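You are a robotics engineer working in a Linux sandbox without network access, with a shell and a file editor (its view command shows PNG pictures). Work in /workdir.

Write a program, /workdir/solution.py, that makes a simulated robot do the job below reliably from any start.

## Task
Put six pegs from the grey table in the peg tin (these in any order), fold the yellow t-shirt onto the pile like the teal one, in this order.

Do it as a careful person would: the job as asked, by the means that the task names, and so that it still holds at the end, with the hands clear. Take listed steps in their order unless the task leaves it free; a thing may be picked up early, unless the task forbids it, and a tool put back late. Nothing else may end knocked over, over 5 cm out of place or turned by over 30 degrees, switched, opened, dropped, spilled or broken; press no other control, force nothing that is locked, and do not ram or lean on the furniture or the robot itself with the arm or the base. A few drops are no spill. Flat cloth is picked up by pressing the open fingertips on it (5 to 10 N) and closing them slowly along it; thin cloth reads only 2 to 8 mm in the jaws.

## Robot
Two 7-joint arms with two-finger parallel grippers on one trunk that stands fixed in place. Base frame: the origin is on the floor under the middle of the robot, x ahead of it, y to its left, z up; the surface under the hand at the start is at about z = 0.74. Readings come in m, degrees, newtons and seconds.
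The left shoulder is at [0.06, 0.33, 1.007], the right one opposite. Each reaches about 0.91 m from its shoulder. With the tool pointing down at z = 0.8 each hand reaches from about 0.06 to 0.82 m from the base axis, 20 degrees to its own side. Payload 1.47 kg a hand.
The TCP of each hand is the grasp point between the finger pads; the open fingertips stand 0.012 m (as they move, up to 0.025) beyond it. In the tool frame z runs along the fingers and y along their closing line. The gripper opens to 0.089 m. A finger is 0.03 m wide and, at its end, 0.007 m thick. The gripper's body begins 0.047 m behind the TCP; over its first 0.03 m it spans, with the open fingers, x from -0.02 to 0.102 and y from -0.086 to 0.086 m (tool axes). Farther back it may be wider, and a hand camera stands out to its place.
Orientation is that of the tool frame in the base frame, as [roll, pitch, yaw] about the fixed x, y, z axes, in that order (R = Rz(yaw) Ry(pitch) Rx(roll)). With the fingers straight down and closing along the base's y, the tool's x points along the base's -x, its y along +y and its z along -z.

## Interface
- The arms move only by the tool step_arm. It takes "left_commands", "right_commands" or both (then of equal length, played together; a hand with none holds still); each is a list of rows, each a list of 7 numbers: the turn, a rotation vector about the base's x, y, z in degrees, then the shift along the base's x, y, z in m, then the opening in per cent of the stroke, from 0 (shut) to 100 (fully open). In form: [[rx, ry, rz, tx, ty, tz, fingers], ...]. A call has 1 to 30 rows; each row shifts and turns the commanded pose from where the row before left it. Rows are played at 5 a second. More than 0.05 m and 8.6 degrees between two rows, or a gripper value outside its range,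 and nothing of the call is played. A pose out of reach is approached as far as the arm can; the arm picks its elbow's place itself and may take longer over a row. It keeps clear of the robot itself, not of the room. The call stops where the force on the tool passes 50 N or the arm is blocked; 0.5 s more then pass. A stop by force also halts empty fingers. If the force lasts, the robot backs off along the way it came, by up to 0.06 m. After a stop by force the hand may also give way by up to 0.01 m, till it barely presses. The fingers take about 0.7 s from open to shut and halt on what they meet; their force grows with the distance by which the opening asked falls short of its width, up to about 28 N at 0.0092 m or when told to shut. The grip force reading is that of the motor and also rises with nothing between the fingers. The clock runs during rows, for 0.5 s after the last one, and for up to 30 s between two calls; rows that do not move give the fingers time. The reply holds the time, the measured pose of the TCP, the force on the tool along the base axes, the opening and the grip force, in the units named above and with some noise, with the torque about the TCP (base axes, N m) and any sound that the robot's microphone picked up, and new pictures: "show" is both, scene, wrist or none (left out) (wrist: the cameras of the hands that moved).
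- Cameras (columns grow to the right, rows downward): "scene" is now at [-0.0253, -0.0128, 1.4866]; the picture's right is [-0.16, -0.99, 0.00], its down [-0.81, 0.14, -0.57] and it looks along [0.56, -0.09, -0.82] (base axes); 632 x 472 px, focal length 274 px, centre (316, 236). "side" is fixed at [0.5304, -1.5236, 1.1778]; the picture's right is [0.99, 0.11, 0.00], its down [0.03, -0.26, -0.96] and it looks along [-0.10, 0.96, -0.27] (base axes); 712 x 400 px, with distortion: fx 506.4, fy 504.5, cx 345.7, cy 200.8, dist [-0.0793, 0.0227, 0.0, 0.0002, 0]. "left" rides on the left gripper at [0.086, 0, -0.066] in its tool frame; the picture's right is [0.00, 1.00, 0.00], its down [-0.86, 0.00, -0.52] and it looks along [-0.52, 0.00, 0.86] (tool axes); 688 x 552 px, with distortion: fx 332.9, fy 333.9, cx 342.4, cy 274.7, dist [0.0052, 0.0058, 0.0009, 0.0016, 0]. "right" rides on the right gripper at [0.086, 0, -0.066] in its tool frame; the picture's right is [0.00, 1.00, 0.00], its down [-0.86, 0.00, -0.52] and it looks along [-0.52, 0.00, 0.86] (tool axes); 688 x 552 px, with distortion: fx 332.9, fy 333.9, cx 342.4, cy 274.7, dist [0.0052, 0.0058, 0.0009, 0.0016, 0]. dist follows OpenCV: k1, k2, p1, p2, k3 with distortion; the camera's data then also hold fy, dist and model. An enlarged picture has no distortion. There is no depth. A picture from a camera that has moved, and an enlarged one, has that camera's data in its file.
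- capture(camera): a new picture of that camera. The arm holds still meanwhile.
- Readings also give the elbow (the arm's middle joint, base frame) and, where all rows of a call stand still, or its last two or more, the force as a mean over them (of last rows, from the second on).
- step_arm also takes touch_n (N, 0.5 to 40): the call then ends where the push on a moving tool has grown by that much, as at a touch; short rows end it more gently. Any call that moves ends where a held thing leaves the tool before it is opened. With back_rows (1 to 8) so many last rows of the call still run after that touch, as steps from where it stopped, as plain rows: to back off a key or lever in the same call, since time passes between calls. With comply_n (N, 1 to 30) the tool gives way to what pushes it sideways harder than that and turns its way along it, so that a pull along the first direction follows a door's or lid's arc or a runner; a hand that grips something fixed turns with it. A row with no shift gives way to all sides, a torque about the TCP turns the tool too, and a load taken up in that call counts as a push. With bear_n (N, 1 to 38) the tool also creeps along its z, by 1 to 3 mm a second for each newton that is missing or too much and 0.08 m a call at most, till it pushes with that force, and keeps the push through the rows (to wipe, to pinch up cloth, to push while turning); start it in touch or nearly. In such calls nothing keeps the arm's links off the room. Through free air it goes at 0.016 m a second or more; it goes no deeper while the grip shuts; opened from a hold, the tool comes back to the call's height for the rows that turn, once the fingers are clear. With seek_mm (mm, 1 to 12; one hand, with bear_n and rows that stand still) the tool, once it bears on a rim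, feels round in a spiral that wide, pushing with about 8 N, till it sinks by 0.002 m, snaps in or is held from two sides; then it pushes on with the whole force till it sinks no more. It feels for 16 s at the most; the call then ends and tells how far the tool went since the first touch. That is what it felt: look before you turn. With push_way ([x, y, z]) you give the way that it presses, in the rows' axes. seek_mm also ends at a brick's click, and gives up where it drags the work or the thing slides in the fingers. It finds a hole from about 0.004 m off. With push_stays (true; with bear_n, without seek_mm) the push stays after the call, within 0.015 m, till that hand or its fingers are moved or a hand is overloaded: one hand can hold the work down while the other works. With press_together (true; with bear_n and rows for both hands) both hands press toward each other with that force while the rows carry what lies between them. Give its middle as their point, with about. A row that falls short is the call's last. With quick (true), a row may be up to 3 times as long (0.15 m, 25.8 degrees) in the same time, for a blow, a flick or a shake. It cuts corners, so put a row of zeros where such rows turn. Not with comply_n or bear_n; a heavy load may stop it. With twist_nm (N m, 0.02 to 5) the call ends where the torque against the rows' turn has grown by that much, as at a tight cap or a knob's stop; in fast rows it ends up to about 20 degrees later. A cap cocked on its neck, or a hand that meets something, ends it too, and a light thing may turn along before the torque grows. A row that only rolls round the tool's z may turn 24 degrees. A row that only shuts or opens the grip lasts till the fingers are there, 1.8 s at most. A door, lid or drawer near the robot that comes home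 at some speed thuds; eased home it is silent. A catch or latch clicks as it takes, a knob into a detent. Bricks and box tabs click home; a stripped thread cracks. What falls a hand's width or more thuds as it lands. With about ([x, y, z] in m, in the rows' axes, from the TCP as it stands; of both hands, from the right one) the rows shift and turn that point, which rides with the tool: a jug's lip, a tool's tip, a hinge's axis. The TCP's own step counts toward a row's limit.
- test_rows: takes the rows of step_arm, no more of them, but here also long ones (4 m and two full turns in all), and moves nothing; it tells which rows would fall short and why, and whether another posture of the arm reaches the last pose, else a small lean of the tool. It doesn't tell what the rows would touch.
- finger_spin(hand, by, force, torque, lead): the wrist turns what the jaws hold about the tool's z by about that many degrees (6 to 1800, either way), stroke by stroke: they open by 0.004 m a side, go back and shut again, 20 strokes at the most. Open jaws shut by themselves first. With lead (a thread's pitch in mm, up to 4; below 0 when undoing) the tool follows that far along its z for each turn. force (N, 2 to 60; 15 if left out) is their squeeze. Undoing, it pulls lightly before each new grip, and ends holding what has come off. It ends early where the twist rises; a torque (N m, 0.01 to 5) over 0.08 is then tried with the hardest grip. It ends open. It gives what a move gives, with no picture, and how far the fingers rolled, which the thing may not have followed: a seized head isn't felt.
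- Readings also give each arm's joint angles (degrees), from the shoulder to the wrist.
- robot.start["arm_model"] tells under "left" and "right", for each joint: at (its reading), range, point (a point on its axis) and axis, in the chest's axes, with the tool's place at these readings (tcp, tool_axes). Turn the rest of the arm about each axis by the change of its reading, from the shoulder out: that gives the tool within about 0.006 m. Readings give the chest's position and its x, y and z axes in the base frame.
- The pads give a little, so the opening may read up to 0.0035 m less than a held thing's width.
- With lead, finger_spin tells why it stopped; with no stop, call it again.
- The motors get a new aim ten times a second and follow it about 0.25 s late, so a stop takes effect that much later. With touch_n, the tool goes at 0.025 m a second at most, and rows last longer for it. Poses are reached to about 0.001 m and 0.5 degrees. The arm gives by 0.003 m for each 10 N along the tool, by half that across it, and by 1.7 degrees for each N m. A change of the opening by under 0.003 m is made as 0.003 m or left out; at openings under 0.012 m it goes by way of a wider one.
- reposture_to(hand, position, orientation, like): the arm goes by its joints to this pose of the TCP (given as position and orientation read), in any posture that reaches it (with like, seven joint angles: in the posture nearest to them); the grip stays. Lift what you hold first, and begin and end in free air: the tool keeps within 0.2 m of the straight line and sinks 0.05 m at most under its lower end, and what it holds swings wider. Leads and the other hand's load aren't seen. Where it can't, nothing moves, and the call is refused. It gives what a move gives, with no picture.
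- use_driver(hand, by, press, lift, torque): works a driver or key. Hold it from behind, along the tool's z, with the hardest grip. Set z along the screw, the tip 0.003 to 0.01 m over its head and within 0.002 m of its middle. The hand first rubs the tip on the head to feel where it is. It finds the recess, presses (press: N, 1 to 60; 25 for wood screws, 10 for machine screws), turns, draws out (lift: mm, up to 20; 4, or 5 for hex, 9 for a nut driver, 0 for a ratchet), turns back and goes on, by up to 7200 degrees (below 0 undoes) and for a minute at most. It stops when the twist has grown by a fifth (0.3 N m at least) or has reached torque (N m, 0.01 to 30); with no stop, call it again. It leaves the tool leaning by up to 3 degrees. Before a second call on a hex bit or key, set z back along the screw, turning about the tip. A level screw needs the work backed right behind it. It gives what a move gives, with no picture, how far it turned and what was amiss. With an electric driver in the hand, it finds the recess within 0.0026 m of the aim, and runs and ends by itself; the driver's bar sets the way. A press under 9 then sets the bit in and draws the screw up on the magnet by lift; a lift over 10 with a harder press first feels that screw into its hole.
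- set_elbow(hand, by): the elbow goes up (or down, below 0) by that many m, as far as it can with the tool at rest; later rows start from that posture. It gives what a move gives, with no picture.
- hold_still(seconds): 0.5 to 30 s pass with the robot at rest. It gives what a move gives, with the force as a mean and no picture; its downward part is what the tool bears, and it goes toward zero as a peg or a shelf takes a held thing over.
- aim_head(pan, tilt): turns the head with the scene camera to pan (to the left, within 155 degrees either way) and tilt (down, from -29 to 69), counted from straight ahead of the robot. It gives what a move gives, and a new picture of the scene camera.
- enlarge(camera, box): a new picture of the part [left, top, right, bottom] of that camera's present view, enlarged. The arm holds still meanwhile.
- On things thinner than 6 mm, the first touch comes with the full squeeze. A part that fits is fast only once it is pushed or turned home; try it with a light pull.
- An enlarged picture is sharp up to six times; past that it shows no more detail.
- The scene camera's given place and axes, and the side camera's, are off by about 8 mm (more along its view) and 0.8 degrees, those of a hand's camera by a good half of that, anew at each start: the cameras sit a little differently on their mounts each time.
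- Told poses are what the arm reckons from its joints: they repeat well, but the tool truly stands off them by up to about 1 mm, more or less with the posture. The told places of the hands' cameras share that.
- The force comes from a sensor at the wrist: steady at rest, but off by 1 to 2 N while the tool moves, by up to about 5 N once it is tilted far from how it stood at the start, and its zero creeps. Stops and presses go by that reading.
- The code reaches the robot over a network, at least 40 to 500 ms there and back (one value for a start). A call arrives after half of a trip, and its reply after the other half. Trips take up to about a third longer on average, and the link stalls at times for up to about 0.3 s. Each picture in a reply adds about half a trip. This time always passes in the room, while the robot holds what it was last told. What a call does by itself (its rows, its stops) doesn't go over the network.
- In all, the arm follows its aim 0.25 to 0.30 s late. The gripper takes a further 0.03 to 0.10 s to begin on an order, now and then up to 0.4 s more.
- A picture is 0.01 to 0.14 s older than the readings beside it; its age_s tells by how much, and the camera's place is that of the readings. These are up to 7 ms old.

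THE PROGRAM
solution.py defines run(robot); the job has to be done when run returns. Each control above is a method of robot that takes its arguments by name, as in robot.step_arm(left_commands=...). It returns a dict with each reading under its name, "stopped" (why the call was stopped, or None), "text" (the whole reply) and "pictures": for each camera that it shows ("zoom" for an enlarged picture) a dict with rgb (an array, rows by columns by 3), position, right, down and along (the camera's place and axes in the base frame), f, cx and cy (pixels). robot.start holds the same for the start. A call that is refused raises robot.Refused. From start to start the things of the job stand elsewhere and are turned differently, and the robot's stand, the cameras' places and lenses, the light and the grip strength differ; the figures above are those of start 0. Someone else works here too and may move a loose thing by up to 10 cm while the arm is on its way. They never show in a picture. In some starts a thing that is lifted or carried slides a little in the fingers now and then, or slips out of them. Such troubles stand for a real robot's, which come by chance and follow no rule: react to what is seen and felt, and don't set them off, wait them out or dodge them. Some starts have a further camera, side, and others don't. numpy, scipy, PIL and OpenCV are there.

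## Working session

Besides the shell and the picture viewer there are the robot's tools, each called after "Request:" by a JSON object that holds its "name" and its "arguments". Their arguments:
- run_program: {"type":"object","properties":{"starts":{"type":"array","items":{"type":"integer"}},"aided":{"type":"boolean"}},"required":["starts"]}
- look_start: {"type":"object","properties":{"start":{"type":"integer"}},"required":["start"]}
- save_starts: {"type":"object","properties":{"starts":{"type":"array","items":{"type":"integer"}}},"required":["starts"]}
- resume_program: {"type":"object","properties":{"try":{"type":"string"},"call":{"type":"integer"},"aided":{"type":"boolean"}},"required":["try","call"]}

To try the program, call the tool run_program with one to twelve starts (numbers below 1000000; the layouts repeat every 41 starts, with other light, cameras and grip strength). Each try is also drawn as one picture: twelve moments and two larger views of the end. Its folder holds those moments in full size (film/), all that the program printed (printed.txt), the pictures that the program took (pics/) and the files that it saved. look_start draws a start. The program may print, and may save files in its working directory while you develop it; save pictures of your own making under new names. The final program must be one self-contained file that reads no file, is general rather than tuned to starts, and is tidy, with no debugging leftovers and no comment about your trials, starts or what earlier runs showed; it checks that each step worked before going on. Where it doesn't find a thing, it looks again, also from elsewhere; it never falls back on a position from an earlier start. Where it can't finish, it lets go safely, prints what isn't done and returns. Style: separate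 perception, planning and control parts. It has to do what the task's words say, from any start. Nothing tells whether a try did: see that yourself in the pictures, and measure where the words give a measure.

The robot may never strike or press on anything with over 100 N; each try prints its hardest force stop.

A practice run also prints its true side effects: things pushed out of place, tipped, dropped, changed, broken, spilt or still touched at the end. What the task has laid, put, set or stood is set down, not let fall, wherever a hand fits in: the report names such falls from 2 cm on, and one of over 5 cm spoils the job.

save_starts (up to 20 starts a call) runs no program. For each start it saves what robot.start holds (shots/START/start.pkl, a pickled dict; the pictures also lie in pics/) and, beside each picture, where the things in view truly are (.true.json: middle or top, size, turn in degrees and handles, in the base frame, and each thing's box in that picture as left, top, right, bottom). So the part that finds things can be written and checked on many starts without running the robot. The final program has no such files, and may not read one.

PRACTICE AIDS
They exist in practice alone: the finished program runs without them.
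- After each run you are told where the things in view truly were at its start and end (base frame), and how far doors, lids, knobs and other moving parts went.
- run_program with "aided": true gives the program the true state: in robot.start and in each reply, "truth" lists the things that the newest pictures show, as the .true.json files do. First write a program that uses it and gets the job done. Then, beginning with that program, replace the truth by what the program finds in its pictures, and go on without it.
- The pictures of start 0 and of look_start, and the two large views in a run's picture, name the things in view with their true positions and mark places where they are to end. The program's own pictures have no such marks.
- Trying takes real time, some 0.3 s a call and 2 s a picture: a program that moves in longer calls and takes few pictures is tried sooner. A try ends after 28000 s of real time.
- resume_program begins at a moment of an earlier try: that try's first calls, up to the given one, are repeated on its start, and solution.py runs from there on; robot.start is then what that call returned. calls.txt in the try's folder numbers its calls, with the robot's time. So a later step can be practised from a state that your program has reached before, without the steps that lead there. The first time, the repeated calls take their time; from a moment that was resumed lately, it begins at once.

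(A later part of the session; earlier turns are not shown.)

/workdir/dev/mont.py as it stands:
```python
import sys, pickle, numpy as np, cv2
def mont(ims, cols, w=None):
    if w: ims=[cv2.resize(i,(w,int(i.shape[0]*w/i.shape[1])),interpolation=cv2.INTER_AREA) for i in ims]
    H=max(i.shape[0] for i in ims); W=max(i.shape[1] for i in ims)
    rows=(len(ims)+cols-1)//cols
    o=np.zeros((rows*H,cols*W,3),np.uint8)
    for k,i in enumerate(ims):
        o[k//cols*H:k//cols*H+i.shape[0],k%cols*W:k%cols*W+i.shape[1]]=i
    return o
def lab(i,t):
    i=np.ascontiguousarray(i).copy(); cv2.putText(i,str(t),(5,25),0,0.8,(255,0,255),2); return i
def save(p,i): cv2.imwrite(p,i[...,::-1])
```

Request:
{"name": "run_program", "arguments": {"starts": [11,18,19,24,29,40,32,16,21,13,26,30], "aided": true}}

```text
start 11: the program ran to its end; ended at 65 s after 26 calls; force stops 0; side effects: none; picture: runs/009_start11/film.png
truly, at the start (base frame, m): peg middle [0.501, 0.53, 0.748], turned -145.0 degrees; peg tin top [0.809, 0.446, 0.744], turned -74.0 degrees; peg middle [0.329, 0.522, 0.748], turned 139.0 degrees; peg middle [0.563, 0.431, 0.748], turned -129.0 degrees; peg middle [0.362, -0.406, 0.748], turned 32.0 degrees; peg middle [0.29, -0.28, 0.748], turned 70.0 degrees; peg middle [0.451, -0.527, 0.748], turned 113.0 degrees; yellow t-shirt middle [0.476, 0.045, 0.742], its own corners (two of the hem, then the upper outer ends) [[0.245, 0.212, 0.742], [0.245, -0.121, 0.742], [0.591, -0.207, 0.743], [0.591, 0.297, 0.743]], the middle of its top edge [0.679, 0.045, 0.742], 100% lying open; folded teal t-shirt middle [0.587, -0.336, 0.771], turned -98.0 degrees; folded blue t-shirt middle [0.597, -0.34, 0.75], turned -100.0 degrees
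truly, at the end (base frame, m): peg middle [0.501, 0.53, 0.748], turned -145.0 degrees; peg tin top [0.809, 0.446, 0.744], turned -74.0 degrees; peg middle [0.329, 0.522, 0.748], turned 139.0 degrees; peg middle [0.563, 0.431, 0.748], turned -129.0 degrees; peg middle [0.362, -0.406, 0.748], turned 32.0 degrees; peg middle [0.29, -0.28, 0.748], turned 70.0 degrees; peg middle [0.451, -0.527, 0.748], turned 113.0 degrees; yellow t-shirt middle [0.418, 0.022, 0.752], its own corners (two of the hem, then the upper outer ends) [[0.507, 0.076, 0.743], [0.502, -0.036, 0.752], [0.477, 0.038, 0.747], [0.48, -0.005, 0.752]], the middle of its top edge [0.534, 0.015, 0.742], 30% lying open

start 18: the program ran to its end; ended at 79 s after 26 calls; force stops 0; side effects: none; picture: runs/009_start18/film.png
truly, at the start (base frame, m): peg middle [0.295, 0.455, 0.748], turned 19.0 degrees; peg tin top [0.767, 0.456, 0.744], turned 117.0 degrees; peg middle [0.589, -0.55, 0.748], turned -173.0 degrees; peg middle [0.568, 0.393, 0.748], turned -11.0 degrees; peg middle [0.557, 0.543, 0.748], turned -163.0 degrees; peg middle [0.357, -0.291, 0.748], turned 72.0 degrees; peg middle [0.469, -0.535, 0.748], turned 159.0 degrees; yellow t-shirt middle [0.476, 0.045, 0.742], its own corners (two of the hem, then the upper outer ends) [[0.245, 0.212, 0.742], [0.245, -0.121, 0.742], [0.591, -0.207, 0.743], [0.591, 0.297, 0.743]], the middle of its top edge [0.679, 0.045, 0.742], 100% lying open; folded teal t-shirt middle [0.537, -0.354, 0.771], turned -101.0 degrees; folded blue t-shirt middle [0.547, -0.356, 0.75], turned -104.0 degrees
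truly, at the end (base frame, m): peg middle [0.295, 0.455, 0.748], turned 19.0 degrees; peg tin top [0.767, 0.456, 0.744], turned 117.0 degrees; peg middle [0.589, -0.55, 0.748], turned -173.0 degrees; peg middle [0.568, 0.393, 0.748], turned -11.0 degrees; peg middle [0.557, 0.543, 0.748], turned -163.0 degrees; peg middle [0.357, -0.291, 0.748], turned 72.0 degrees; peg middle [0.469, -0.535, 0.748], turned 159.0 degrees; yellow t-shirt middle [0.402, 0.024, 0.752], its own corners (two of the hem, then the upper outer ends) [[0.481, 0.068, 0.744], [0.491, -0.041, 0.742], [0.448, 0.036, 0.745], [0.457, -0.023, 0.752]], the middle of its top edge [0.526, 0.026, 0.742], 29% lying open

start 19: the program ran to its end; ended at 66 s after 26 calls; force stops 0; side effects: none; picture: runs/009_start19/film.png
truly, at the start (base frame, m): peg middle [0.339, 0.309, 0.748], turned 43.0 degrees; peg middle [0.361, -0.236, 0.748], turned 92.0 degrees; peg middle [0.508, 0.512, 0.748], turned 119.0 degrees; peg middle [0.479, -0.566, 0.748], turned 159.0 degrees; peg middle [0.381, -0.385, 0.748], turned -97.0 degrees; peg middle [0.388, 0.538, 0.748], turned -155.0 degrees; yellow t-shirt middle [0.476, 0.045, 0.742], its own corners (two of the hem, then the upper outer ends) [[0.245, 0.212, 0.742], [0.245, -0.121, 0.742], [0.591, -0.207, 0.743], [0.591, 0.297, 0.743]], the middle of its top edge [0.679, 0.045, 0.742], 100% lying open; folded teal t-shirt middle [0.547, -0.381, 0.771], turned -105.0 degrees
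truly, at the end (base frame, m): peg middle [0.339, 0.309, 0.748], turned 43.0 degrees; peg tin top [0.761, 0.483, 0.744], turned -40.0 degrees; peg middle [0.361, -0.236, 0.748], turned 92.0 degrees; peg middle [0.508, 0.512, 0.748], turned 119.0 degrees; peg middle [0.479, -0.566, 0.748], turned 159.0 degrees; peg middle [0.381, -0.385, 0.748], turned -97.0 degrees; peg middle [0.388, 0.538, 0.748], turned -155.0 degrees; yellow t-shirt middle [0.416, 0.026, 0.752], its own corners (two of the hem, then the upper outer ends) [[0.502, 0.099, 0.743], [0.505, -0.047, 0.742], [0.47, 0.043, 0.743], [0.479, -0.013, 0.752]], the middle of its top edge [0.537, 0.021, 0.742], 31% lying open

start 24: the program ran to its end; ended at 69 s after 26 calls; force stops 0; side effects: none; picture: runs/009_start24/film.png
truly, at the start (base frame, m): peg middle [0.412, -0.155, 0.748], turned -16.0 degrees; peg tin top [0.743, 0.474, 0.744], turned -107.0 degrees; peg middle [0.408, 0.508, 0.748], turned 177.0 degrees; peg middle [0.385, 0.421, 0.748], turned 123.0 degrees; peg middle [0.328, -0.279, 0.748], turned -91.0 degrees; peg middle [0.591, 0.337, 0.748], turned 5.0 degrees; peg middle [0.392, -0.533, 0.748], turned -165.0 degrees; yellow t-shirt middle [0.476, 0.045, 0.742], its own corners (two of the hem, then the upper outer ends) [[0.245, 0.212, 0.742], [0.245, -0.121, 0.742], [0.591, -0.207, 0.743], [0.591, 0.297, 0.743]], the middle of its top edge [0.679, 0.045, 0.742], 100% lying open
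truly, at the end (base frame, m): peg middle [0.412, -0.155, 0.748], turned -16.0 degrees; peg tin top [0.743, 0.474, 0.744], turned -107.0 degrees; peg middle [0.408, 0.508, 0.748], turned 177.0 degrees; peg middle [0.385, 0.421, 0.748], turned 123.0 degrees; peg middle [0.328, -0.279, 0.748], turned -91.0 degrees; peg middle [0.591, 0.337, 0.748], turned 5.0 degrees; peg middle [0.392, -0.533, 0.748], turned -165.0 degrees; yellow t-shirt middle [0.403, 0.02, 0.753], its own corners (two of the hem, then the upper outer ends) [[0.493, 0.073, 0.742], [0.469, -0.034, 0.745], [0.449, 0.038, 0.745], [0.452, -0.039, 0.764]], the middle of its top edge [0.523, 0.018, 0.742], 29% lying open

start 29: the program ran to its end; ended at 73 s after 26 calls; force stops 0; side effects: none; picture: runs/009_start29/film.png
truly, at the start (base frame, m): peg middle [0.498, -0.566, 0.748], turned 169.0 degrees; peg tin top [0.748, 0.486, 0.744], turned 166.0 degrees; peg middle [0.563, 0.459, 0.748], turned 37.0 degrees; peg middle [0.378, 0.497, 0.748], turned -145.0 degrees; peg middle [0.426, -0.382, 0.748], turned 100.0 degrees; peg middle [0.3, -0.202, 0.748], turned -52.0 degrees; peg middle [0.386, 0.362, 0.748], turned 71.0 degrees; yellow t-shirt middle [0.476, 0.045, 0.742], its own corners (two of the hem, then the upper outer ends) [[0.244, 0.212, 0.742], [0.245, -0.121, 0.742], [0.591, -0.207, 0.743], [0.591, 0.298, 0.743]], the middle of its top edge [0.679, 0.045, 0.742], 100% lying open; folded teal t-shirt middle [0.609, -0.339, 0.771], turned -102.0 degrees; folded blue t-shirt middle [0.618, -0.34, 0.75], turned -105.0 degrees
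truly, at the end (base frame, m): peg middle [0.498, -0.566, 0.748], turned 169.0 degrees; peg tin top [0.748, 0.486, 0.744], turned 166.0 degrees; peg middle [0.563, 0.459, 0.748], turned 37.0 degrees; peg middle [0.378, 0.497, 0.748], turned -145.0 degrees; peg middle [0.426, -0.382, 0.748], turned 100.0 degrees; peg middle [0.3, -0.202, 0.748], turned -52.0 degrees; peg middle [0.386, 0.362, 0.748], turned 71.0 degrees; yellow t-shirt middle [0.404, 0.025, 0.754], its own corners (two of the hem, then the upper outer ends) [[0.473, 0.058, 0.743], [0.471, 0.0, 0.743], [0.465, 0.041, 0.742], [0.455, -0.027, 0.757]], the middle of its top edge [0.524, 0.025, 0.743], 28% lying open

start 40: the program ran to its end; ended at 61 s after 26 calls; force stops 0; side effects: none; picture: runs/009_start40/film.png
truly, at the start (base frame, m): peg middle [0.423, -0.55, 0.748], turned -82.0 degrees; peg tin top [0.547, 0.511, 0.744], turned 5.0 degrees; peg middle [0.316, -0.419, 0.748], turned 27.0 degrees; peg middle [0.296, 0.475, 0.748], turned 148.0 degrees; peg middle [0.425, 0.337, 0.748], turned -15.0 degrees; peg middle [0.342, -0.22, 0.748], turned 4.0 degrees; peg middle [0.679, 0.339, 0.748], turned -30.0 degrees; yellow t-shirt middle [0.476, 0.045, 0.742], its own corners (two of the hem, then the upper outer ends) [[0.245, 0.212, 0.742], [0.245, -0.121, 0.742], [0.591, -0.207, 0.743], [0.591, 0.297, 0.743]], the middle of its top edge [0.679, 0.045, 0.742], 100% lying open; peg tin middle [0.547, 0.511, 0.765], turned 5.0 degrees; folded teal t-shirt middle [0.51, -0.367, 0.771], turned -87.0 degrees; folded blue t-shirt middle [0.521, -0.361, 0.75], turned -89.0 degrees
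truly, at the end (base frame, m): peg middle [0.423, -0.55, 0.748], turned -82.0 degrees; peg tin top [0.547, 0.511, 0.744], turned 5.0 degrees; peg middle [0.316, -0.419, 0.748], turned 27.0 degrees; peg middle [0.296, 0.475, 0.748], turned 148.0 degrees; peg middle [0.425, 0.337, 0.748], turned -15.0 degrees; peg middle [0.342, -0.22, 0.748], turned 4.0 degrees; peg middle [0.679, 0.339, 0.748], turned -30.0 degrees; yellow t-shirt middle [0.395, 0.039, 0.755], its own corners (two of the hem, then the upper outer ends) [[0.464, 0.122, 0.748], [0.463, 0.002, 0.747], [0.444, 0.046, 0.743], [0.453, 0.003, 0.763]], the middle of its top edge [0.514, 0.045, 0.742], 30% lying open; peg tin middle [0.547, 0.511, 0.765], turned 5.0 degrees

start 32: the program ran to its end; ended at 73 s after 26 calls; force stops 0; side effects: none; picture: runs/009_start32/film.png
truly, at the start (base frame, m): peg middle [0.479, -0.581, 0.748], turned 7.0 degrees; peg tin top [0.804, 0.409, 0.744], turned 74.0 degrees; peg middle [0.44, 0.414, 0.748], turned -17.0 degrees; peg middle [0.369, -0.453, 0.748], turned 94.0 degrees; peg middle [0.358, -0.337, 0.748], turned 5.0 degrees; peg middle [0.483, 0.22, 0.748], turned -80.0 degrees; peg middle [0.461, 0.506, 0.748], turned -8.0 degrees; yellow t-shirt middle [0.526, -0.005, 0.742], its own corners (two of the hem, then the upper outer ends) [[0.294, 0.162, 0.742], [0.295, -0.171, 0.742], [0.641, -0.257, 0.743], [0.641, 0.248, 0.743]], the middle of its top edge [0.729, -0.005, 0.742], 100% lying open; folded teal t-shirt middle [0.561, -0.387, 0.771], turned -98.0 degrees; folded blue t-shirt middle [0.571, -0.391, 0.75], turned -101.0 degrees
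truly, at the end (base frame, m): peg middle [0.479, -0.581, 0.748], turned 7.0 degrees; peg tin top [0.804, 0.409, 0.744], turned 74.0 degrees; peg middle [0.44, 0.414, 0.748], turned -17.0 degrees; peg middle [0.369, -0.453, 0.748], turned 94.0 degrees; peg middle [0.358, -0.337, 0.748], turned 5.0 degrees; peg middle [0.483, 0.22, 0.748], turned -80.0 degrees; peg middle [0.461, 0.506, 0.748], turned -8.0 degrees; yellow t-shirt middle [0.457, -0.024, 0.752], its own corners (two of the hem, then the upper outer ends) [[0.526, 0.02, 0.75], [0.538, -0.065, 0.749], [0.529, 0.013, 0.742], [0.513, -0.066, 0.758]], the middle of its top edge [0.579, -0.022, 0.742], 30% lying open

start 16: the program ran to its end; ended at 66 s after 26 calls; force stops 0; side effects: none; picture: runs/009_start16/film.png
truly, at the start (base frame, m): peg middle [0.356, 0.435, 0.748], turned -7.0 degrees; peg middle [0.428, 0.256, 0.748], turned -121.0 degrees; peg middle [0.39, -0.263, 0.748], turned -74.0 degrees; peg middle [0.476, 0.509, 0.748], turned 177.0 degrees; peg middle [0.338, -0.478, 0.748], turned 32.0 degrees; peg middle [0.546, -0.583, 0.748], turned -4.0 degrees; yellow t-shirt middle [0.535, 0.018, 0.742], its own corners (two of the hem, then the upper outer ends) [[0.302, 0.183, 0.742], [0.305, -0.15, 0.742], [0.652, -0.233, 0.743], [0.647, 0.272, 0.743]], the middle of its top edge [0.738, 0.02, 0.742], 100% lying open; folded teal t-shirt middle [0.589, -0.397, 0.771], turned -101.0 degrees; folded blue t-shirt middle [0.599, -0.399, 0.75], turned -104.0 degrees
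truly, at the end (base frame, m): peg middle [0.356, 0.435, 0.748], turned -7.0 degrees; peg tin top [0.854, 0.449, 0.744], turned -100.0 degrees; peg middle [0.428, 0.256, 0.748], turned -121.0 degrees; peg middle [0.39, -0.263, 0.748], turned -74.0 degrees; peg middle [0.476, 0.509, 0.748], turned 177.0 degrees; peg middle [0.338, -0.478, 0.748], turned 32.0 degrees; peg middle [0.546, -0.583, 0.748], turned -4.0 degrees; yellow t-shirt middle [0.49, 0.0, 0.753], its own corners (two of the hem, then the upper outer ends) [[0.515, 0.028, 0.741], [0.525, -0.11, 0.742], [0.489, -0.136, 0.741], [0.595, 0.096, 0.741]], the middle of its top edge [0.564, 0.024, 0.742], 41% lying open

start 21: the program ran to its end; ended at 69 s after 28 calls; force stops 0; side effects: none; picture: runs/009_start21/film.png
truly, at the start (base frame, m): peg middle [0.312, -0.175, 0.748], turned -88.0 degrees; peg tin top [0.724, 0.584, 0.744], turned 57.0 degrees; peg middle [0.516, 0.527, 0.748], turned 16.0 degrees; peg middle [0.329, -0.379, 0.748], turned -110.0 degrees; peg middle [0.362, -0.234, 0.748], turned -88.0 degrees; peg middle [0.411, 0.439, 0.748], turned 125.0 degrees; peg middle [0.279, 0.479, 0.748], turned 101.0 degrees; yellow t-shirt middle [0.468, 0.16, 0.742], its own corners (two of the hem, then the upper outer ends) [[0.236, 0.327, 0.742], [0.237, -0.006, 0.742], [0.583, -0.092, 0.743], [0.583, 0.413, 0.743]], the middle of its top edge [0.671, 0.16, 0.742], 100% lying open; folded teal t-shirt middle [0.523, -0.259, 0.771], turned -86.0 degrees; peg tin middle [0.724, 0.584, 0.765], turned 57.0 degrees; folded blue t-shirt middle [0.535, -0.252, 0.75], turned -89.0 degrees
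truly, at the end (base frame, m): peg middle [0.312, -0.175, 0.748], turned -88.0 degrees; peg tin top [0.724, 0.584, 0.744], turned 57.0 degrees; peg middle [0.516, 0.527, 0.748], turned 16.0 degrees; peg middle [0.329, -0.379, 0.748], turned -110.0 degrees; peg middle [0.362, -0.234, 0.748], turned -88.0 degrees; peg middle [0.411, 0.439, 0.748], turned 125.0 degrees; peg middle [0.279, 0.479, 0.748], turned 101.0 degrees; yellow t-shirt middle [0.506, -0.259, 0.797], its own corners (two of the hem, then the upper outer ends) [[0.569, -0.224, 0.789], [0.581, -0.317, 0.789], [0.547, -0.238, 0.795], [0.567, -0.301, 0.808]], the middle of its top edge [0.622, -0.249, 0.785], 28% lying open; folded teal t-shirt middle [0.522, -0.259, 0.771], turned -86.0 degrees; folded blue t-shirt middle [0.535, -0.252, 0.75], turned -89.0 degrees; fudge box middle [0.385, -0.56, 0.75], turned -8.0 degrees

start 13: the program ran to its end; ended at 70 s after 26 calls; force stops 0; side effects: none; picture: runs/009_start13/film.png
truly, at the start (base frame, m): peg middle [0.354, 0.312, 0.748], turned 107.0 degrees; peg tin top [0.53, 0.37, 0.744], turned -90.0 degrees; peg middle [0.378, 0.439, 0.748], turned -122.0 degrees; peg middle [0.429, -0.446, 0.748], turned -163.0 degrees; peg middle [0.703, 0.43, 0.748], turned -75.0 degrees; peg middle [0.323, -0.416, 0.748], turned 54.0 degrees; peg middle [0.443, -0.368, 0.748], turned 32.0 degrees; yellow t-shirt middle [0.526, -0.005, 0.742], its own corners (two of the hem, then the upper outer ends) [[0.294, 0.162, 0.742], [0.295, -0.171, 0.742], [0.641, -0.257, 0.743], [0.641, 0.248, 0.743]], the middle of its top edge [0.729, -0.005, 0.742], 100% lying open; peg tin middle [0.53, 0.37, 0.765], turned -90.0 degrees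; folded teal t-shirt middle [0.69, -0.379, 0.771], turned -97.0 degrees; folded blue t-shirt middle [0.7, -0.383, 0.75], turned -99.0 degrees
truly, at the end (base frame, m): peg middle [0.354, 0.312, 0.748], turned 107.0 degrees; peg tin top [0.53, 0.37, 0.744], turned -90.0 degrees; peg middle [0.378, 0.439, 0.748], turned -122.0 degrees; peg middle [0.429, -0.446, 0.748], turned -163.0 degrees; peg middle [0.703, 0.43, 0.748], turned -75.0 degrees; peg middle [0.323, -0.416, 0.748], turned 54.0 degrees; peg middle [0.443, -0.368, 0.748], turned 32.0 degrees; yellow t-shirt middle [0.448, -0.03, 0.755], its own corners (two of the hem, then the upper outer ends) [[0.517, 0.007, 0.747], [0.512, -0.108, 0.745], [0.496, -0.017, 0.747], [0.529, -0.033, 0.753]], the middle of its top edge [0.566, -0.04, 0.742], 30% lying open; peg tin middle [0.53, 0.37, 0.765], turned -90.0 degrees

start 26: the program ran to its end; ended at 16 s after 10 calls; force stops 0; side effects: none; picture: runs/009_start26/film.png
truly, at the start (base frame, m): peg middle [0.59, 0.156, 0.748], turned 149.0 degrees; peg tin top [0.767, 0.39, 0.744], turned -68.0 degrees; peg middle [0.559, 0.346, 0.748], turned -15.0 degrees; peg middle [0.491, 0.426, 0.748], turned -5.0 degrees; peg middle [0.487, -0.577, 0.748], turned -25.0 degrees; peg middle [0.513, -0.435, 0.748], turned 78.0 degrees; peg middle [0.491, -0.666, 0.748], turned 9.0 degrees; yellow t-shirt middle [0.676, -0.055, 0.742], its own corners (two of the hem, then the upper outer ends) [[0.444, 0.112, 0.742], [0.445, -0.221, 0.742], [0.791, -0.307, 0.743], [0.791, 0.198, 0.743]], the middle of its top edge [0.879, -0.055, 0.742], 100% lying open; folded teal t-shirt middle [0.751, -0.451, 0.771], turned -90.0 degrees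; folded blue t-shirt middle [0.761, -0.448, 0.75], turned -93.0 degrees
truly, at the end (base frame, m): peg middle [0.59, 0.156, 0.748], turned 149.0 degrees; peg tin top [0.767, 0.39, 0.744], turned -68.0 degrees; peg middle [0.559, 0.346, 0.748], turned -15.0 degrees; peg middle [0.491, 0.426, 0.748], turned -5.0 degrees; peg middle [0.487, -0.577, 0.748], turned -25.0 degrees; peg middle [0.513, -0.435, 0.748], turned 78.0 degrees; peg middle [0.491, -0.666, 0.748], turned 9.0 degrees; yellow t-shirt middle [0.676, -0.055, 0.742], its own corners (two of the hem, then the upper outer ends) [[0.444, 0.112, 0.742], [0.445, -0.221, 0.742], [0.791, -0.307, 0.743], [0.791, 0.198, 0.743]], the middle of its top edge [0.879, -0.055, 0.742], 100% lying open; folded teal t-shirt middle [0.708, -0.45, 0.771], turned -87.0 degrees; folded blue t-shirt middle [0.748, -0.445, 0.75], turned -90.0 degrees; fudge box middle [0.585, -0.76, 0.75], turned -8.0 degrees

start 30: the program ran to its end; ended at 15 s after 10 calls; force stops 0; side effects: tee pile was pushed out of place; picture: runs/009_start30/film.png
truly, at the start (base frame, m): peg middle [0.43, -0.469, 0.748], turned -63.0 degrees; peg tin top [0.851, 0.279, 0.744], turned 124.0 degrees; peg middle [0.435, -0.625, 0.748], turned -45.0 degrees; peg middle [0.555, 0.198, 0.748], turned 0.0 degrees; peg middle [0.578, 0.308, 0.748], turned -172.0 degrees; peg middle [0.462, 0.323, 0.748], turned 39.0 degrees; peg middle [0.675, -0.705, 0.748], turned -13.0 degrees; yellow t-shirt middle [0.626, -0.105, 0.742], its own corners (two of the hem, then the upper outer ends) [[0.395, 0.062, 0.742], [0.395, -0.271, 0.742], [0.741, -0.357, 0.743], [0.741, 0.148, 0.743]], the middle of its top edge [0.829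, -0.105, 0.742], 100% lying open; folded teal t-shirt middle [0.679, -0.493, 0.771], turned -87.0 degrees; folded blue t-shirt middle [0.69, -0.488, 0.75], turned -90.0 degrees
truly, at the end (base frame, m): peg middle [0.43, -0.469, 0.748], turned -63.0 degrees; peg tin top [0.851, 0.279, 0.744], turned 124.0 degrees; peg middle [0.435, -0.625, 0.748], turned -45.0 degrees; peg middle [0.555, 0.198, 0.748], turned 0.0 degrees; peg middle [0.578, 0.308, 0.748], turned -172.0 degrees; peg middle [0.462, 0.323, 0.748], turned 39.0 degrees; peg middle [0.675, -0.705, 0.748], turned -13.0 degrees; yellow t-shirt middle [0.626, -0.105, 0.742], its own corners (two of the hem, then the upper outer ends) [[0.395, 0.062, 0.742], [0.395, -0.271, 0.742], [0.741, -0.357, 0.743], [0.741, 0.148, 0.743]], the middle of its top edge [0.829, -0.105, 0.742], 100% lying open; folded teal t-shirt middle [0.614, -0.502, 0.771], turned -86.0 degrees; folded blue t-shirt middle [0.627, -0.495, 0.75], turned -88.0 degrees; fudge box middle [0.535, -0.81, 0.75], turned -8.0 degrees
```

```bash
cd /workdir; cat dev/show.py; ls runs/009_start11 runs/009_start11/pics; for s in 11 18 19 24 29 40 32 16 21 13; do echo "== $s"; grep -E "^wall|^T[123]|pinch|TEXT" -A0 runs/009_start$s/log.txt | grep -v "TEXT.*\(elbow\|joint\)" | cut -c1-420 | grep -v TEXT; done
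```

```text
import sys,glob,os; sys.path.insert(0,'/workdir/dev')
from mont import *
# usage: show.py run cols width names...
run=sorted(glob.glob(f'/workdir/runs/{sys.argv[1]}*'))[0]; cols=int(sys.argv[2]); w=int(sys.argv[3])
ims=[]
for n in sys.argv[4:]:
    box=None
    if ':' in n: n,b=n.split(':'); box=[int(v) for v in b.split(',')]
    for f in sorted(glob.glob(f'{run}/pics/{n}*.png') or glob.glob(f'{run}/{n}*.png')):
        i=cv2.imread(f)[...,::-1]
        if box: i=i[box[1]:box[3],box[0]:box[2]]
        i=cv2.resize(i,(w,int(i.shape[0]*w/i.shape[1])),interpolation=cv2.INTER_AREA if w<i.shape[1] else cv2.INTER_CUBIC)
        i=np.ascontiguousarray(i); cv2.putText(i,os.path.basename(f)[:-4],(4,14),0,0.45,(255,0,255),1)
        ims.append(i)
save('/workdir/dev/m0.png',mont(ims,cols))
runs/009_start11:
calls.txt
film
film.png
log.txt
pics
printed.txt
solution.py

runs/009_start11/pics:
000_left.json
000_left.png
000_right.json
000_right.png
000_scene.json
000_scene.png
000_side.json
000_side.png
001_scene.json
001_scene.png
010_scene.json
010_scene.png
018_left.json
018_left.png
027_scene.json
027_scene.png
028_side.json
028_side.png
033_right.json
033_right.png
034_side.json
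034_side.png
== 11
wall 1798119384.5754995 11 {'open': 40, 'press': 7, 'slide': 0, 'hemlift': 0.105, 'W': 0.18, 'drag2': 0.0, 'mid': 0.205, 'open3': 40, 'off': 0.06, 'onpile': 0}
[11.3s real 106] pinch stop=None
--
T1 {'name': 'yellow t-shirt', 'centre': [0.475, 0.052, 0.745], 'corners': [[0.243, 0.185, 0.742], [0.248, -0.07, 0.753], [0.666, -0.066, 0.753], [0.59, 0.272, 0.742]], 'top_z': 0.758, 'own_corners': [[0.243, 0.185, 0.742], [0.244, -0.013, 0.742], [0.594, 0.066, 0.741], [0.59, 0.272, 0.742]], 'lies_open': 0.79, 'neck': [0.674, 0.02, 0.742]}
[23.2s real 336] pinch stop=None
--
T2 {'name': 'yellow t-shirt', 'centre': [0.476, 0.024, 0.748], 'corners': [[0.246, 0.11, 0.746], [0.256, -0.066, 0.743], [0.666, -0.064, 0.749], [0.659, 0.109, 0.741]], 'top_z': 0.77, 'own_corners': [[0.243, 0.051, 0.742], [0.252, -0.01, 0.742], [0.593, 0.075, 0.741], [0.597, -0.012, 0.749]], 'lies_open': 0.49, 'neck': [0.672, 0.013, 0.747]}
--
[52.1s real 622] pinch stop=None
--
T3 [0.305 0.022] {'name': 'yellow t-shirt', 'centre': [0.418, 0.022, 0.752], 'corners': [[0.322, 0.112, 0.754], [0.318, -0.061, 0.76], [0.526, -0.082, 0.757], [0.52, 0.125, 0.746]], 'top_z': 0.773, 'own_corners': [[0.507, 0.076, 0.743], [0.502, -0.036, 0.752], [0.477, 0.038, 0.747], [0.48, -0.005, 0.752]], 'lies_open': 0.3, 'neck': [0.534, 0.015, 0.742]}
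== 18
wall 1798119384.7352962 18 {'open': 55, 'press': 7, 'slide': 0, 'hemlift': 0.105, 'W': 0.18, 'drag2': 0.0, 'mid': 0.205, 'open3': 60, 'off': 0.06, 'onpile': 0}
[16.9s real 262] pinch stop=None
--
T1 {'name': 'yellow t-shirt', 'centre': [0.477, 0.048, 0.744], 'corners': [[0.247, 0.181, 0.742], [0.249, -0.071, 0.749], [0.666, -0.073, 0.756], [0.595, 0.265, 0.742]], 'top_z': 0.759, 'own_corners': [[0.247, 0.181, 0.742], [0.247, -0.003, 0.742], [0.593, 0.075, 0.742], [0.595, 0.265, 0.742]], 'lies_open': 0.77, 'neck': [0.677, 0.012, 0.742]}
[35.3s real 520] pinch stop=None
--
T2 {'name': 'yellow t-shirt', 'centre': [0.479, 0.025, 0.747], 'corners': [[0.251, 0.11, 0.747], [0.254, -0.068, 0.744], [0.671, -0.062, 0.743], [0.66, 0.107, 0.741]], 'top_z': 0.763, 'own_corners': [[0.25, 0.054, 0.742], [0.251, 0.002, 0.742], [0.592, 0.094, 0.741], [0.596, -0.034, 0.745]], 'lies_open': 0.49, 'neck': [0.679, 0.024, 0.742]}
--
[65.9s real 764] pinch stop=None
--
T3 [0.305 0.021] {'name': 'yellow t-shirt', 'centre': [0.402, 0.024, 0.752], 'corners': [[0.31, 0.11, 0.759], [0.306, -0.061, 0.759], [0.519, -0.064, 0.746], [0.502, 0.124, 0.743]], 'top_z': 0.775, 'own_corners': [[0.481, 0.068, 0.744], [0.491, -0.041, 0.742], [0.448, 0.036, 0.745], [0.457, -0.023, 0.752]], 'lies_open': 0.29, 'neck': [0.526, 0.026, 0.742]}
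== 19
wall 1798119449.1339872 19 {'open': 40, 'press': 7, 'slide': 1, 'hemlift': 0.105, 'W': 0.18, 'drag2': 0.0, 'mid': 0.205, 'open3': 40, 'off': 0.06, 'onpile': 0}
[15.3s real 219] pinch stop=None
--
T1 {'name': 'yellow t-shirt', 'centre': [0.475, 0.054, 0.745], 'corners': [[0.244, 0.187, 0.742], [0.247, -0.067, 0.753], [0.666, -0.06, 0.753], [0.591, 0.273, 0.742]], 'top_z': 0.759, 'own_corners': [[0.244, 0.187, 0.742], [0.245, -0.005, 0.742], [0.594, 0.055, 0.741], [0.591, 0.273, 0.742]], 'lies_open': 0.78, 'neck': [0.673, 0.023, 0.742]}
[26.1s real 358] pinch stop=None
--
T2 {'name': 'yellow t-shirt', 'centre': [0.476, 0.026, 0.748], 'corners': [[0.247, 0.111, 0.745], [0.251, -0.062, 0.753], [0.664, -0.064, 0.742], [0.661, 0.109, 0.741]], 'top_z': 0.765, 'own_corners': [[0.246, 0.054, 0.742], [0.247, -0.001, 0.742], [0.594, 0.065, 0.741], [0.59, -0.023, 0.745]], 'lies_open': 0.5, 'neck': [0.672, 0.014, 0.742]}
--
[52.9s real 607] pinch stop=None
--
T3 [0.305  0.0235] {'name': 'yellow t-shirt', 'centre': [0.416, 0.026, 0.752], 'corners': [[0.317, 0.111, 0.754], [0.321, -0.059, 0.753], [0.527, -0.078, 0.752], [0.52, 0.129, 0.753]], 'top_z': 0.775, 'own_corners': [[0.502, 0.099, 0.743], [0.505, -0.047, 0.742], [0.47, 0.043, 0.743], [0.479, -0.013, 0.752]], 'lies_open': 0.31, 'neck': [0.537, 0.021, 0.742]}
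== 24
wall 1798119448.2255673 24 {'open': 55, 'press': 7, 'slide': 1, 'hemlift': 0.105, 'W': 0.17, 'drag2': 0.0, 'mid': 0.205, 'open3': 60, 'off': 0.06, 'onpile': 0}
[16.2s real 235] pinch stop=None
--
T1 {'name': 'yellow t-shirt', 'centre': [0.475, 0.05, 0.745], 'corners': [[0.242, 0.179, 0.742], [0.251, -0.07, 0.75], [0.666, -0.068, 0.753], [0.588, 0.267, 0.742]], 'top_z': 0.762, 'own_corners': [[0.242, 0.179, 0.742], [0.245, -0.004, 0.741], [0.593, 0.079, 0.742], [0.588, 0.267, 0.742]], 'lies_open': 0.77, 'neck': [0.673, 0.015, 0.742]}
[27.9s real 427] pinch stop=None
--
T2 {'name': 'yellow t-shirt', 'centre': [0.474, 0.024, 0.747], 'corners': [[0.246, 0.111, 0.753], [0.25, -0.062, 0.75], [0.665, -0.064, 0.749], [0.688, 0.075, 0.747]], 'top_z': 0.764, 'own_corners': [[0.242, 0.048, 0.742], [0.245, 0.003, 0.742], [0.586, 0.09, 0.741], [0.585, -0.046, 0.747]], 'lies_open': 0.48, 'neck': [0.671, 0.022, 0.742]}
--
[57.0s real 729] pinch stop=None
--
T3 [0.305  0.0235] {'name': 'yellow t-shirt', 'centre': [0.403, 0.02, 0.753], 'corners': [[0.307, 0.1, 0.761], [0.311, -0.056, 0.754], [0.511, -0.08, 0.745], [0.508, 0.116, 0.743]], 'top_z': 0.775, 'own_corners': [[0.493, 0.073, 0.742], [0.469, -0.034, 0.745], [0.449, 0.038, 0.745], [0.452, -0.039, 0.764]], 'lies_open': 0.29, 'neck': [0.523, 0.018, 0.742]}
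== 29
wall 1798119383.7087781 29 {'open': 40, 'press': 7, 'slide': 0, 'hemlift': 0.105, 'W': 0.165, 'drag2': 0.0, 'mid': 0.205, 'open3': 60, 'off': 0.055, 'onpile': 0}
[12.0s real 124] pinch stop=None
--
T1 {'name': 'yellow t-shirt', 'centre': [0.477, 0.058, 0.745], 'corners': [[0.246, 0.189, 0.742], [0.248, -0.056, 0.746], [0.667, -0.057, 0.749], [0.594, 0.273, 0.742]], 'top_z': 0.76, 'own_corners': [[0.246, 0.189, 0.742], [0.248, -0.001, 0.742], [0.605, 0.036, 0.741], [0.594, 0.273, 0.742]], 'lies_open': 0.77, 'neck': [0.674, 0.031, 0.742]}
[26.9s real 466] pinch stop=None
--
T2 {'name': 'yellow t-shirt', 'centre': [0.479, 0.026, 0.749], 'corners': [[0.252, 0.107, 0.751], [0.255, -0.06, 0.742], [0.674, -0.053, 0.747], [0.666, 0.101, 0.743]], 'top_z': 0.767, 'own_corners': [[0.248, 0.047, 0.742], [0.251, 0.007, 0.741], [0.604, 0.037, 0.741], [0.588, -0.014, 0.745]], 'lies_open': 0.46, 'neck': [0.674, 0.021, 0.742]}
--
[58.0s real 771] pinch stop=None
--
T3 [0.3045 0.0235] {'name': 'yellow t-shirt', 'centre': [0.404, 0.025, 0.754], 'corners': [[0.308, 0.105, 0.759], [0.305, -0.055, 0.758], [0.523, -0.065, 0.748], [0.519, 0.114, 0.749]], 'top_z': 0.774, 'own_corners': [[0.473, 0.058, 0.743], [0.471, 0.0, 0.743], [0.465, 0.041, 0.742], [0.455, -0.027, 0.757]], 'lies_open': 0.28, 'neck': [0.524, 0.025, 0.743]}
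== 40
wall 1798119385.2789307 40 {'open': 40, 'press': 7, 'slide': 0, 'hemlift': 0.165, 'W': 0.18, 'drag2': 0.02, 'mid': 0.205, 'open3': 75, 'off': 0.06, 'onpile': 0}
[15.1s real 234] pinch stop=None
--
T1 {'name': 'yellow t-shirt', 'centre': [0.475, 0.051, 0.745], 'corners': [[0.241, 0.18, 0.742], [0.248, -0.072, 0.753], [0.669, -0.061, 0.748], [0.587, 0.271, 0.743]], 'top_z': 0.762, 'own_corners': [[0.241, 0.18, 0.742], [0.244, -0.01, 0.741], [0.592, 0.076, 0.741], [0.587, 0.271, 0.743]], 'lies_open': 0.78, 'neck': [0.674, 0.019, 0.742]}
[26.7s real 410] pinch stop=None
--
T2 {'name': 'yellow t-shirt', 'centre': [0.474, 0.035, 0.747], 'corners': [[0.244, 0.125, 0.743], [0.247, -0.061, 0.747], [0.662, -0.049, 0.751], [0.665, 0.116, 0.756]], 'top_z': 0.764, 'own_corners': [[0.241, 0.066, 0.742], [0.245, -0.005, 0.741], [0.588, 0.081, 0.741], [0.585, -0.015, 0.745]], 'lies_open': 0.53, 'neck': [0.673, 0.039, 0.742]}
--
[50.3s real 617] pinch stop=None
--
T3 [0.305 0.032] {'name': 'yellow t-shirt', 'centre': [0.395, 0.039, 0.755], 'corners': [[0.301, -0.052, 0.75], [0.505, -0.053, 0.75], [0.505, 0.132, 0.748], [0.302, 0.118, 0.767]], 'top_z': 0.782, 'own_corners': [[0.464, 0.122, 0.748], [0.463, 0.002, 0.747], [0.444, 0.046, 0.743], [0.453, 0.003, 0.763]], 'lies_open': 0.3, 'neck': [0.514, 0.045, 0.742]}
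== 32
wall 1798119382.6520202 32 {'open': 40, 'press': 10, 'slide': 0, 'hemlift': 0.105, 'W': 0.18, 'drag2': 0.0, 'mid': 0.205, 'open3': 50, 'off': 0.06, 'onpile': 0}
[16.4s real 266] pinch stop=None
--
T1 {'name': 'yellow t-shirt', 'centre': [0.527, 0.003, 0.744], 'corners': [[0.297, 0.135, 0.742], [0.304, -0.12, 0.753], [0.714, -0.114, 0.751], [0.644, 0.219, 0.742]], 'top_z': 0.758, 'own_corners': [[0.297, 0.135, 0.742], [0.297, -0.056, 0.742], [0.643, 0.024, 0.741], [0.644, 0.219, 0.742]], 'lies_open': 0.77, 'neck': [0.725, -0.031, 0.742]}
[33.6s real 514] pinch stop=None
--
T2 {'name': 'yellow t-shirt', 'centre': [0.529, -0.022, 0.747], 'corners': [[0.3, 0.059, 0.745], [0.309, -0.114, 0.754], [0.714, -0.11, 0.741], [0.718, 0.055, 0.755]], 'top_z': 0.762, 'own_corners': [[0.299, 0.002, 0.742], [0.298, -0.053, 0.742], [0.641, 0.023, 0.741], [0.647, -0.078, 0.745]], 'lies_open': 0.5, 'neck': [0.72, -0.031, 0.751]}
--
[59.1s real 693] pinch stop=None
--
T3 [ 0.3545 -0.0275] {'name': 'yellow t-shirt', 'centre': [0.457, -0.024, 0.752], 'corners': [[0.36, 0.062, 0.749], [0.357, -0.11, 0.756], [0.572, -0.128, 0.743], [0.56, 0.077, 0.748]], 'top_z': 0.776, 'own_corners': [[0.526, 0.02, 0.75], [0.538, -0.065, 0.749], [0.529, 0.013, 0.742], [0.513, -0.066, 0.758]], 'lies_open': 0.3, 'neck': [0.579, -0.022, 0.742]}
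== 16
wall 1798119383.3212895 16 {'open': 50, 'press': 5, 'slide': 0, 'hemlift': 0.105, 'W': 0.18, 'drag2': 0.015, 'mid': 0.205, 'open3': 50, 'off': 0.06, 'onpile': 0}
[10.8s real 16] pinch stop=None
--
T1 {'name': 'yellow t-shirt', 'centre': [0.535, 0.018, 0.742], 'corners': [[0.302, 0.183, 0.742], [0.305, -0.15, 0.742], [0.652, -0.233, 0.743], [0.647, 0.272, 0.743]], 'top_z': 0.748, 'own_corners': [[0.302, 0.183, 0.742], [0.305, -0.15, 0.742], [0.652, -0.233, 0.743], [0.647, 0.272, 0.743]], 'lies_open': 1.0, 'neck': [0.738, 0.02, 0.742]}
[28.7s real 276] pinch stop=None
--
T2 {'name': 'yellow t-shirt', 'centre': [0.538, 0.01, 0.745], 'corners': [[0.309, 0.132, 0.745], [0.308, -0.124, 0.742], [0.655, -0.208, 0.743], [0.718, 0.132, 0.745]], 'top_z': 0.762, 'own_corners': [[0.306, 0.073, 0.742], [0.308, -0.124, 0.742], [0.655, -0.208, 0.743], [0.646, -0.007, 0.741]], 'lies_open': 0.77, 'neck': [0.737, 0.044, 0.742]}
--
[52.9s real 476] pinch stop=None
--
T3 [ 0.3635 -0.038 ] {'name': 'yellow t-shirt', 'centre': [0.49, 0.0, 0.753], 'corners': [[0.367, -0.12, 0.753], [0.54, -0.151, 0.757], [0.618, 0.117, 0.749], [0.444, 0.12, 0.752]], 'top_z': 0.783, 'own_corners': [[0.515, 0.028, 0.741], [0.525, -0.11, 0.742], [0.489, -0.136, 0.741], [0.595, 0.096, 0.741]], 'lies_open': 0.41, 'neck': [0.564, 0.024, 0.742]}
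== 21
wall 1798119449.7663496 21 {'open': 50, 'press': 7, 'slide': 1, 'hemlift': 0.105, 'W': 0.18, 'drag2': 0.0, 'mid': 0.205, 'open3': 60, 'off': 0.06, 'onpile': 1}
[20.5s real 230] pinch stop=None
--
T1 {'name': 'yellow t-shirt', 'centre': [0.469, 0.161, 0.744], 'corners': [[0.238, 0.295, 0.742], [0.24, 0.037, 0.754], [0.653, 0.039, 0.749], [0.586, 0.379, 0.742]], 'top_z': 0.758, 'own_corners': [[0.238, 0.295, 0.742], [0.239, 0.1, 0.742], [0.589, 0.19, 0.742], [0.586, 0.379, 0.742]], 'lies_open': 0.78, 'neck': [0.668, 0.127, 0.744]}
[30.8s real 367] pinch stop=None
--
T2 {'name': 'yellow t-shirt', 'centre': [0.469, 0.137, 0.747], 'corners': [[0.241, 0.227, 0.748], [0.245, 0.042, 0.756], [0.656, 0.052, 0.741], [0.663, 0.217, 0.749]], 'top_z': 0.764, 'own_corners': [[0.238, 0.172, 0.742], [0.242, 0.102, 0.742], [0.588, 0.203, 0.741], [0.582, 0.083, 0.747]], 'lies_open': 0.51, 'neck': [0.666, 0.138, 0.742]}
--
[52.7s real 536] pinch stop=None
--
T3 [ 0.40877892 -0.26698712] {'name': 'yellow t-shirt', 'centre': [0.506, -0.259, 0.797], 'corners': [[0.405, -0.179, 0.795], [0.42, -0.349, 0.796], [0.618, -0.347, 0.787], [0.612, -0.161, 0.786]], 'top_z': 0.819, 'own_corners': [[0.569, -0.224, 0.789], [0.581, -0.317, 0.789], [0.547, -0.238, 0.795], [0.567, -0.301, 0.808]], 'lies_open': 0.28, 'neck': [0.622, -0.249, 0.785]}
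== 13
wall 1798119443.2518857 13 {'open': 70, 'press': 7, 'slide': 1, 'hemlift': 0.105, 'W': 0.18, 'drag2': 0.0, 'mid': 0.205, 'open3': 70, 'off': 0.06, 'onpile': 0}
[17.7s real 241] pinch stop=None
--
T1 {'name': 'yellow t-shirt', 'centre': [0.528, -0.011, 0.745], 'corners': [[0.298, 0.123, 0.742], [0.297, -0.122, 0.745], [0.71, -0.132, 0.748], [0.647, 0.204, 0.742]], 'top_z': 0.764, 'own_corners': [[0.298, 0.123, 0.742], [0.298, -0.076, 0.742], [0.647, 0.016, 0.742], [0.647, 0.204, 0.742]], 'lies_open': 0.76, 'neck': [0.726, -0.041, 0.742]}
[28.9s real 385] pinch stop=None
--
T2 {'name': 'yellow t-shirt', 'centre': [0.526, -0.032, 0.747], 'corners': [[0.297, -0.117, 0.742], [0.711, -0.128, 0.745], [0.74, 0.015, 0.748], [0.3, 0.064, 0.744]], 'top_z': 0.762, 'own_corners': [[0.299, 0.007, 0.742], [0.297, -0.072, 0.742], [0.643, 0.02, 0.741], [0.643, -0.087, 0.745]], 'lies_open': 0.52, 'neck': [0.723, -0.037, 0.742]}
--
[57.8s real 675] pinch stop=None
--
T3 [ 0.3545 -0.032 ] {'name': 'yellow t-shirt', 'centre': [0.448, -0.03, 0.755], 'corners': [[0.354, 0.06, 0.759], [0.362, -0.122, 0.768], [0.551, -0.136, 0.748], [0.555, 0.077, 0.745]], 'top_z': 0.776, 'own_corners': [[0.517, 0.007, 0.747], [0.512, -0.108, 0.745], [0.496, -0.017, 0.747], [0.529, -0.033, 0.753]], 'lies_open': 0.3, 'neck': [0.566, -0.04, 0.742]}
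```

```bash
cd /workdir; grep -h TEXT runs/009_start*/log.txt | sed 's/TEXT [0-9.]* //' | sed 's/[-0-9.]\+/N/g' | sort | uniq -c | sort -rn | head -30; cat runs/009_start26/log.txt | grep -v TEXT | cut -c1-250; cat runs/009_start30/log.txt | grep -v TEXT | cut -c1-250
```

```text
      1    stopped in row N (right hand): the force on the tool changed by as much as was asked; the commanded pose now lies on the row's line, as far along as the tool got
      1    left hand out of reach, approached as far as the arm can: row N (row N: the arm would meet the other arm; short by N m and N degrees)
wall 1798119439.9916553 26 {'open': 40, 'press': 7, 'slide': 0, 'hemlift': 0.105, 'W': 0.18, 'drag2': 0.0, 'mid': 0.205, 'open3': 40, 'off': 0.06, 'onpile': 0}
[5.4s real 8] start stop=None
     r [0.7507, -0.4494, 0.9403] [-0.0, 6.0, -1.0] F [-0.5, -0.5, 0.0] o 0.0888 0.0 q [152, -51, -141, 51, -31, 80, 2]
start [([0.751, -0.451, 0.771], -90.0, 0), ([0.761, -0.448, 0.75], -93.0, 0)]
[10.4s real 21] touch stop=stopped in row 5 (right hand): the force on the tool changed by as muc
     r [0.7505, -0.4514, 0.769] [0.0, 0.0, 0.0] F [-0.4, 0.0, 0.0] o 0.0888 0.1 q [153, -66, -142, 52, -36, 71, 3]
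[12.3s real 27] dragged stop=None
     r [0.6711, -0.4514, 0.766] [0.0, 0.0, 0.0] F [1.5, 0.0, 2.7] o 0.0888 0.2 q [138, -50, -138, 86, -38, 58, 10]
[13.9s real 33] turned stop=None
     r [0.6716, -0.4506, 0.7655] [16.0, 0.0, 0.0] F [0.5, 0.6, 3.5] o 0.0888 0.2 q [136, -52, -135, 86, -40, 59, -4]
[15.4s real 37] after stop=None
     r [0.6702, -0.4516, 0.9135] [16.0, 0.0, 0.0] F [-0.4, -0.3, -0.4] o 0.0888 0.1 q [134, -42, -128, 77, -33, 76, -9]
after [([0.708, -0.45, 0.771], -87.0, 0), ([0.748, -0.445, 0.75], -90.0, 0)]
wall 1798119448.9601858 30 {'open': 40, 'press': 7, 'slide': 0, 'hemlift': 0.105, 'W': 0.18, 'drag2': 0.0, 'mid': 0.205, 'open3': 40, 'off': 0.06, 'onpile': 0}
[5.2s real 8] start stop=None
     r [0.6788, -0.4945, 0.9395] [3.0, 0.0, 0.0] F [0.2, 0.1, -0.1] o 0.089 0.0 q [137, -44, -132, 66, -31, 82, -3]
start [([0.679, -0.493, 0.771], -87.0, 0), ([0.69, -0.488, 0.75], -90.0, 0)]
[7.8s real 17] behind stop=None
     r [0.8384, -0.4837, 0.7398] [3.0, 22.0, 1.0] F [-0.9, 0.1, -0.7] o 0.089 0.1 q [150, -74, -141, 51, -40, 44, -2]
[9.0s real 19] push stop=None
     r [0.8089, -0.4865, 0.7406] [3.0, 14.0, 0.0] F [0.0, 0.1, -0.2] o 0.089 0.1 q [150, -72, -141, 51, -40, 53, -2]
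[10.6s real 24] push stop=None
     r [0.7787, -0.4878, 0.739] [3.0, 8.0, 0.0] F [0.0, -0.2, 0.6] o 0.089 0.1 q [149, -70, -141, 52, -39, 60, -2]
[11.8s real 28] push stop=None
     r [0.7489, -0.4897, 0.7412] [3.0, 2.0, 0.0] F [0.8, 0.0, 0.6] o 0.089 0.2 q [148, -68, -141, 54, -38, 66, -2]
[14.8s real 33] after stop=None
     r [0.6793, -0.4927, 0.9389] [3.0, -0.0, -0.0] F [0.0, 0.0, -0.1] o 0.089 0.1 q [138, -43, -135, 67, -30, 81, -3]
after [([0.614, -0.502, 0.771], -86.0, 0), ([0.627, -0.495, 0.75], -88.0, 0)]
```

```bash
cd /workdir; cat dev/mont.py dev/cam.py; cat > dev/multi.py <<'E'
import sys,glob,os; sys.path.insert(0,'/workdir/dev')
from mont import *
# usage: multi.py runprefix cols width name[:box] [starts...]   name may be glob; index with @n
pre=sys.argv[1]; cols=int(sys.argv[2]); w=int(sys.argv[3]); names=sys.argv[4].split('+'); S=sys.argv[5:]
runs=[f for s in S for f in glob.glob(f'/workdir/runs/{pre}_start{s}')] if S else sorted(glob.glob(f'/workdir/runs/{pre}_start*'))
ims=[]
for run in runs:
  for n in names:
    box=None; idx=None
    if ':' in n: n,b=n.split(':'); box=[int(v) for v in b.split(',')]
    if '@' in n: n,i=n.split('@'); idx=int(i)
    fs=sorted(glob.glob(f'{run}/pics/{n}*.png') or glob.glob(f'{run}/{n}*.png') or glob.glob(f'{run}/{n}*.jpg'))
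    if idx is not None: fs=fs[idx:idx+1] if idx>=0 else fs[idx:][:1]
    for f in fs:
        i=cv2.imread(f)[...,::-1]
        if box: i=i[box[1]:box[3],box[0]:box[2]]
        i=cv2.resize(i,(w,int(i.shape[0]*w/i.shape[1])),interpolation=cv2.INTER_AREA if w<i.shape[1] else cv2.INTER_CUBIC)
        i=np.ascontiguousarray(i); cv2.putText(i,run.split('_start')[1]+' '+os.path.basename(f)[:-4],(4,14),0,0.45,(255,0,255),1)
        ims.append(i)
save('/workdir/dev/m0.png',mont(ims,cols))
E
python3 dev/multi.py 009 4 440 '*right@-1' 11 18 19 24 29 40 32 16 21 13
```

```text
import sys, pickle, numpy as np, cv2
def mont(ims, cols, w=None):
    if w: ims=[cv2.resize(i,(w,int(i.shape[0]*w/i.shape[1])),interpolation=cv2.INTER_AREA) for i in ims]
    H=max(i.shape[0] for i in ims); W=max(i.shape[1] for i in ims)
    rows=(len(ims)+cols-1)//cols
    o=np.zeros((rows*H,cols*W,3),np.uint8)
    for k,i in enumerate(ims):
        o[k//cols*H:k//cols*H+i.shape[0],k%cols*W:k%cols*W+i.shape[1]]=i
    return o
def lab(i,t):
    i=np.ascontiguousarray(i).copy(); cv2.putText(i,str(t),(5,25),0,0.8,(255,0,255),2); return i
def save(p,i): cv2.imwrite(p,i[...,::-1])
import numpy as np, cv2, json, pickle
class Cam:
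    def __init__(s,p):
        s.rgb=p['rgb']; s.c=np.array(p['position'],float)
        s.R=np.array([p['right'],p['down'],p['along']],float)
        u,_,vt=np.linalg.svd(s.R); s.R=u@vt
        s.K=np.array([[p['f'],0,p['cx']],[0,p.get('fy',p['f']),p['cy']],[0,0,1]],float)
        s.dist=np.array(p.get('dist',[0]*5),float)
    def project(s,P):
        P=np.asarray(P,float); q=(P-s.c)@s.R.T
        z=np.maximum(q[...,2],1e-3); x=q[...,0]/z; y=q[...,1]/z
        k1,k2,p1,p2,k3=s.dist; r=np.minimum(x*x+y*y,4); g=1+r*(k1+r*(k2+r*k3))
        xd=x*g+2*p1*x*y+p2*(r+2*x*x); yd=y*g+p1*(r+2*y*y)+2*p2*x*y
        return np.stack([xd*s.K[0,0]+s.K[0,2],yd*s.K[1,1]+s.K[1,2]],-1)
    def top(s,x0,x1,y0,y1,z,res=0.001):
        X,Y=np.meshgrid(np.arange(x1,x0,-res),np.arange(y1,y0,-res),indexing='ij')
        uv=s.project(np.stack([X,Y,np.full_like(X,z)],-1)).astype(np.float32)
        return cv2.remap(s.rgb,uv[...,0],uv[...,1],cv2.INTER_LINEAR)
def load(f):
    f=f[:-4] if f.endswith('.png') else f
    p=json.load(open(f+'.json')); p['rgb']=np.ascontiguousarray(cv2.imread(f+'.png')[...,::-1]); return p
def grid(i,x1,y1,res,step=0.05):
    i=i.copy()
    for x in np.arange(np.floor(x1/step)*step,x1-i.shape[0]*res,-step):
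        r=int(round((x1-x)/res)); i[r:r+1,::4]=(255,0,255); cv2.putText(i,f'{x:.2f}',(0,r),0,0.4,(255,255,255),1)
    for y in np.arange(np.floor(y1/step)*step,y1-i.shape[1]*res,-step):
        c=int(round((y1-y)/res)); i[::4,c:c+1]=(255,0,255); cv2.putText(i,f'{y:.2f}',(c,10),0,0.4,(255,255,255),1)
    return i
```

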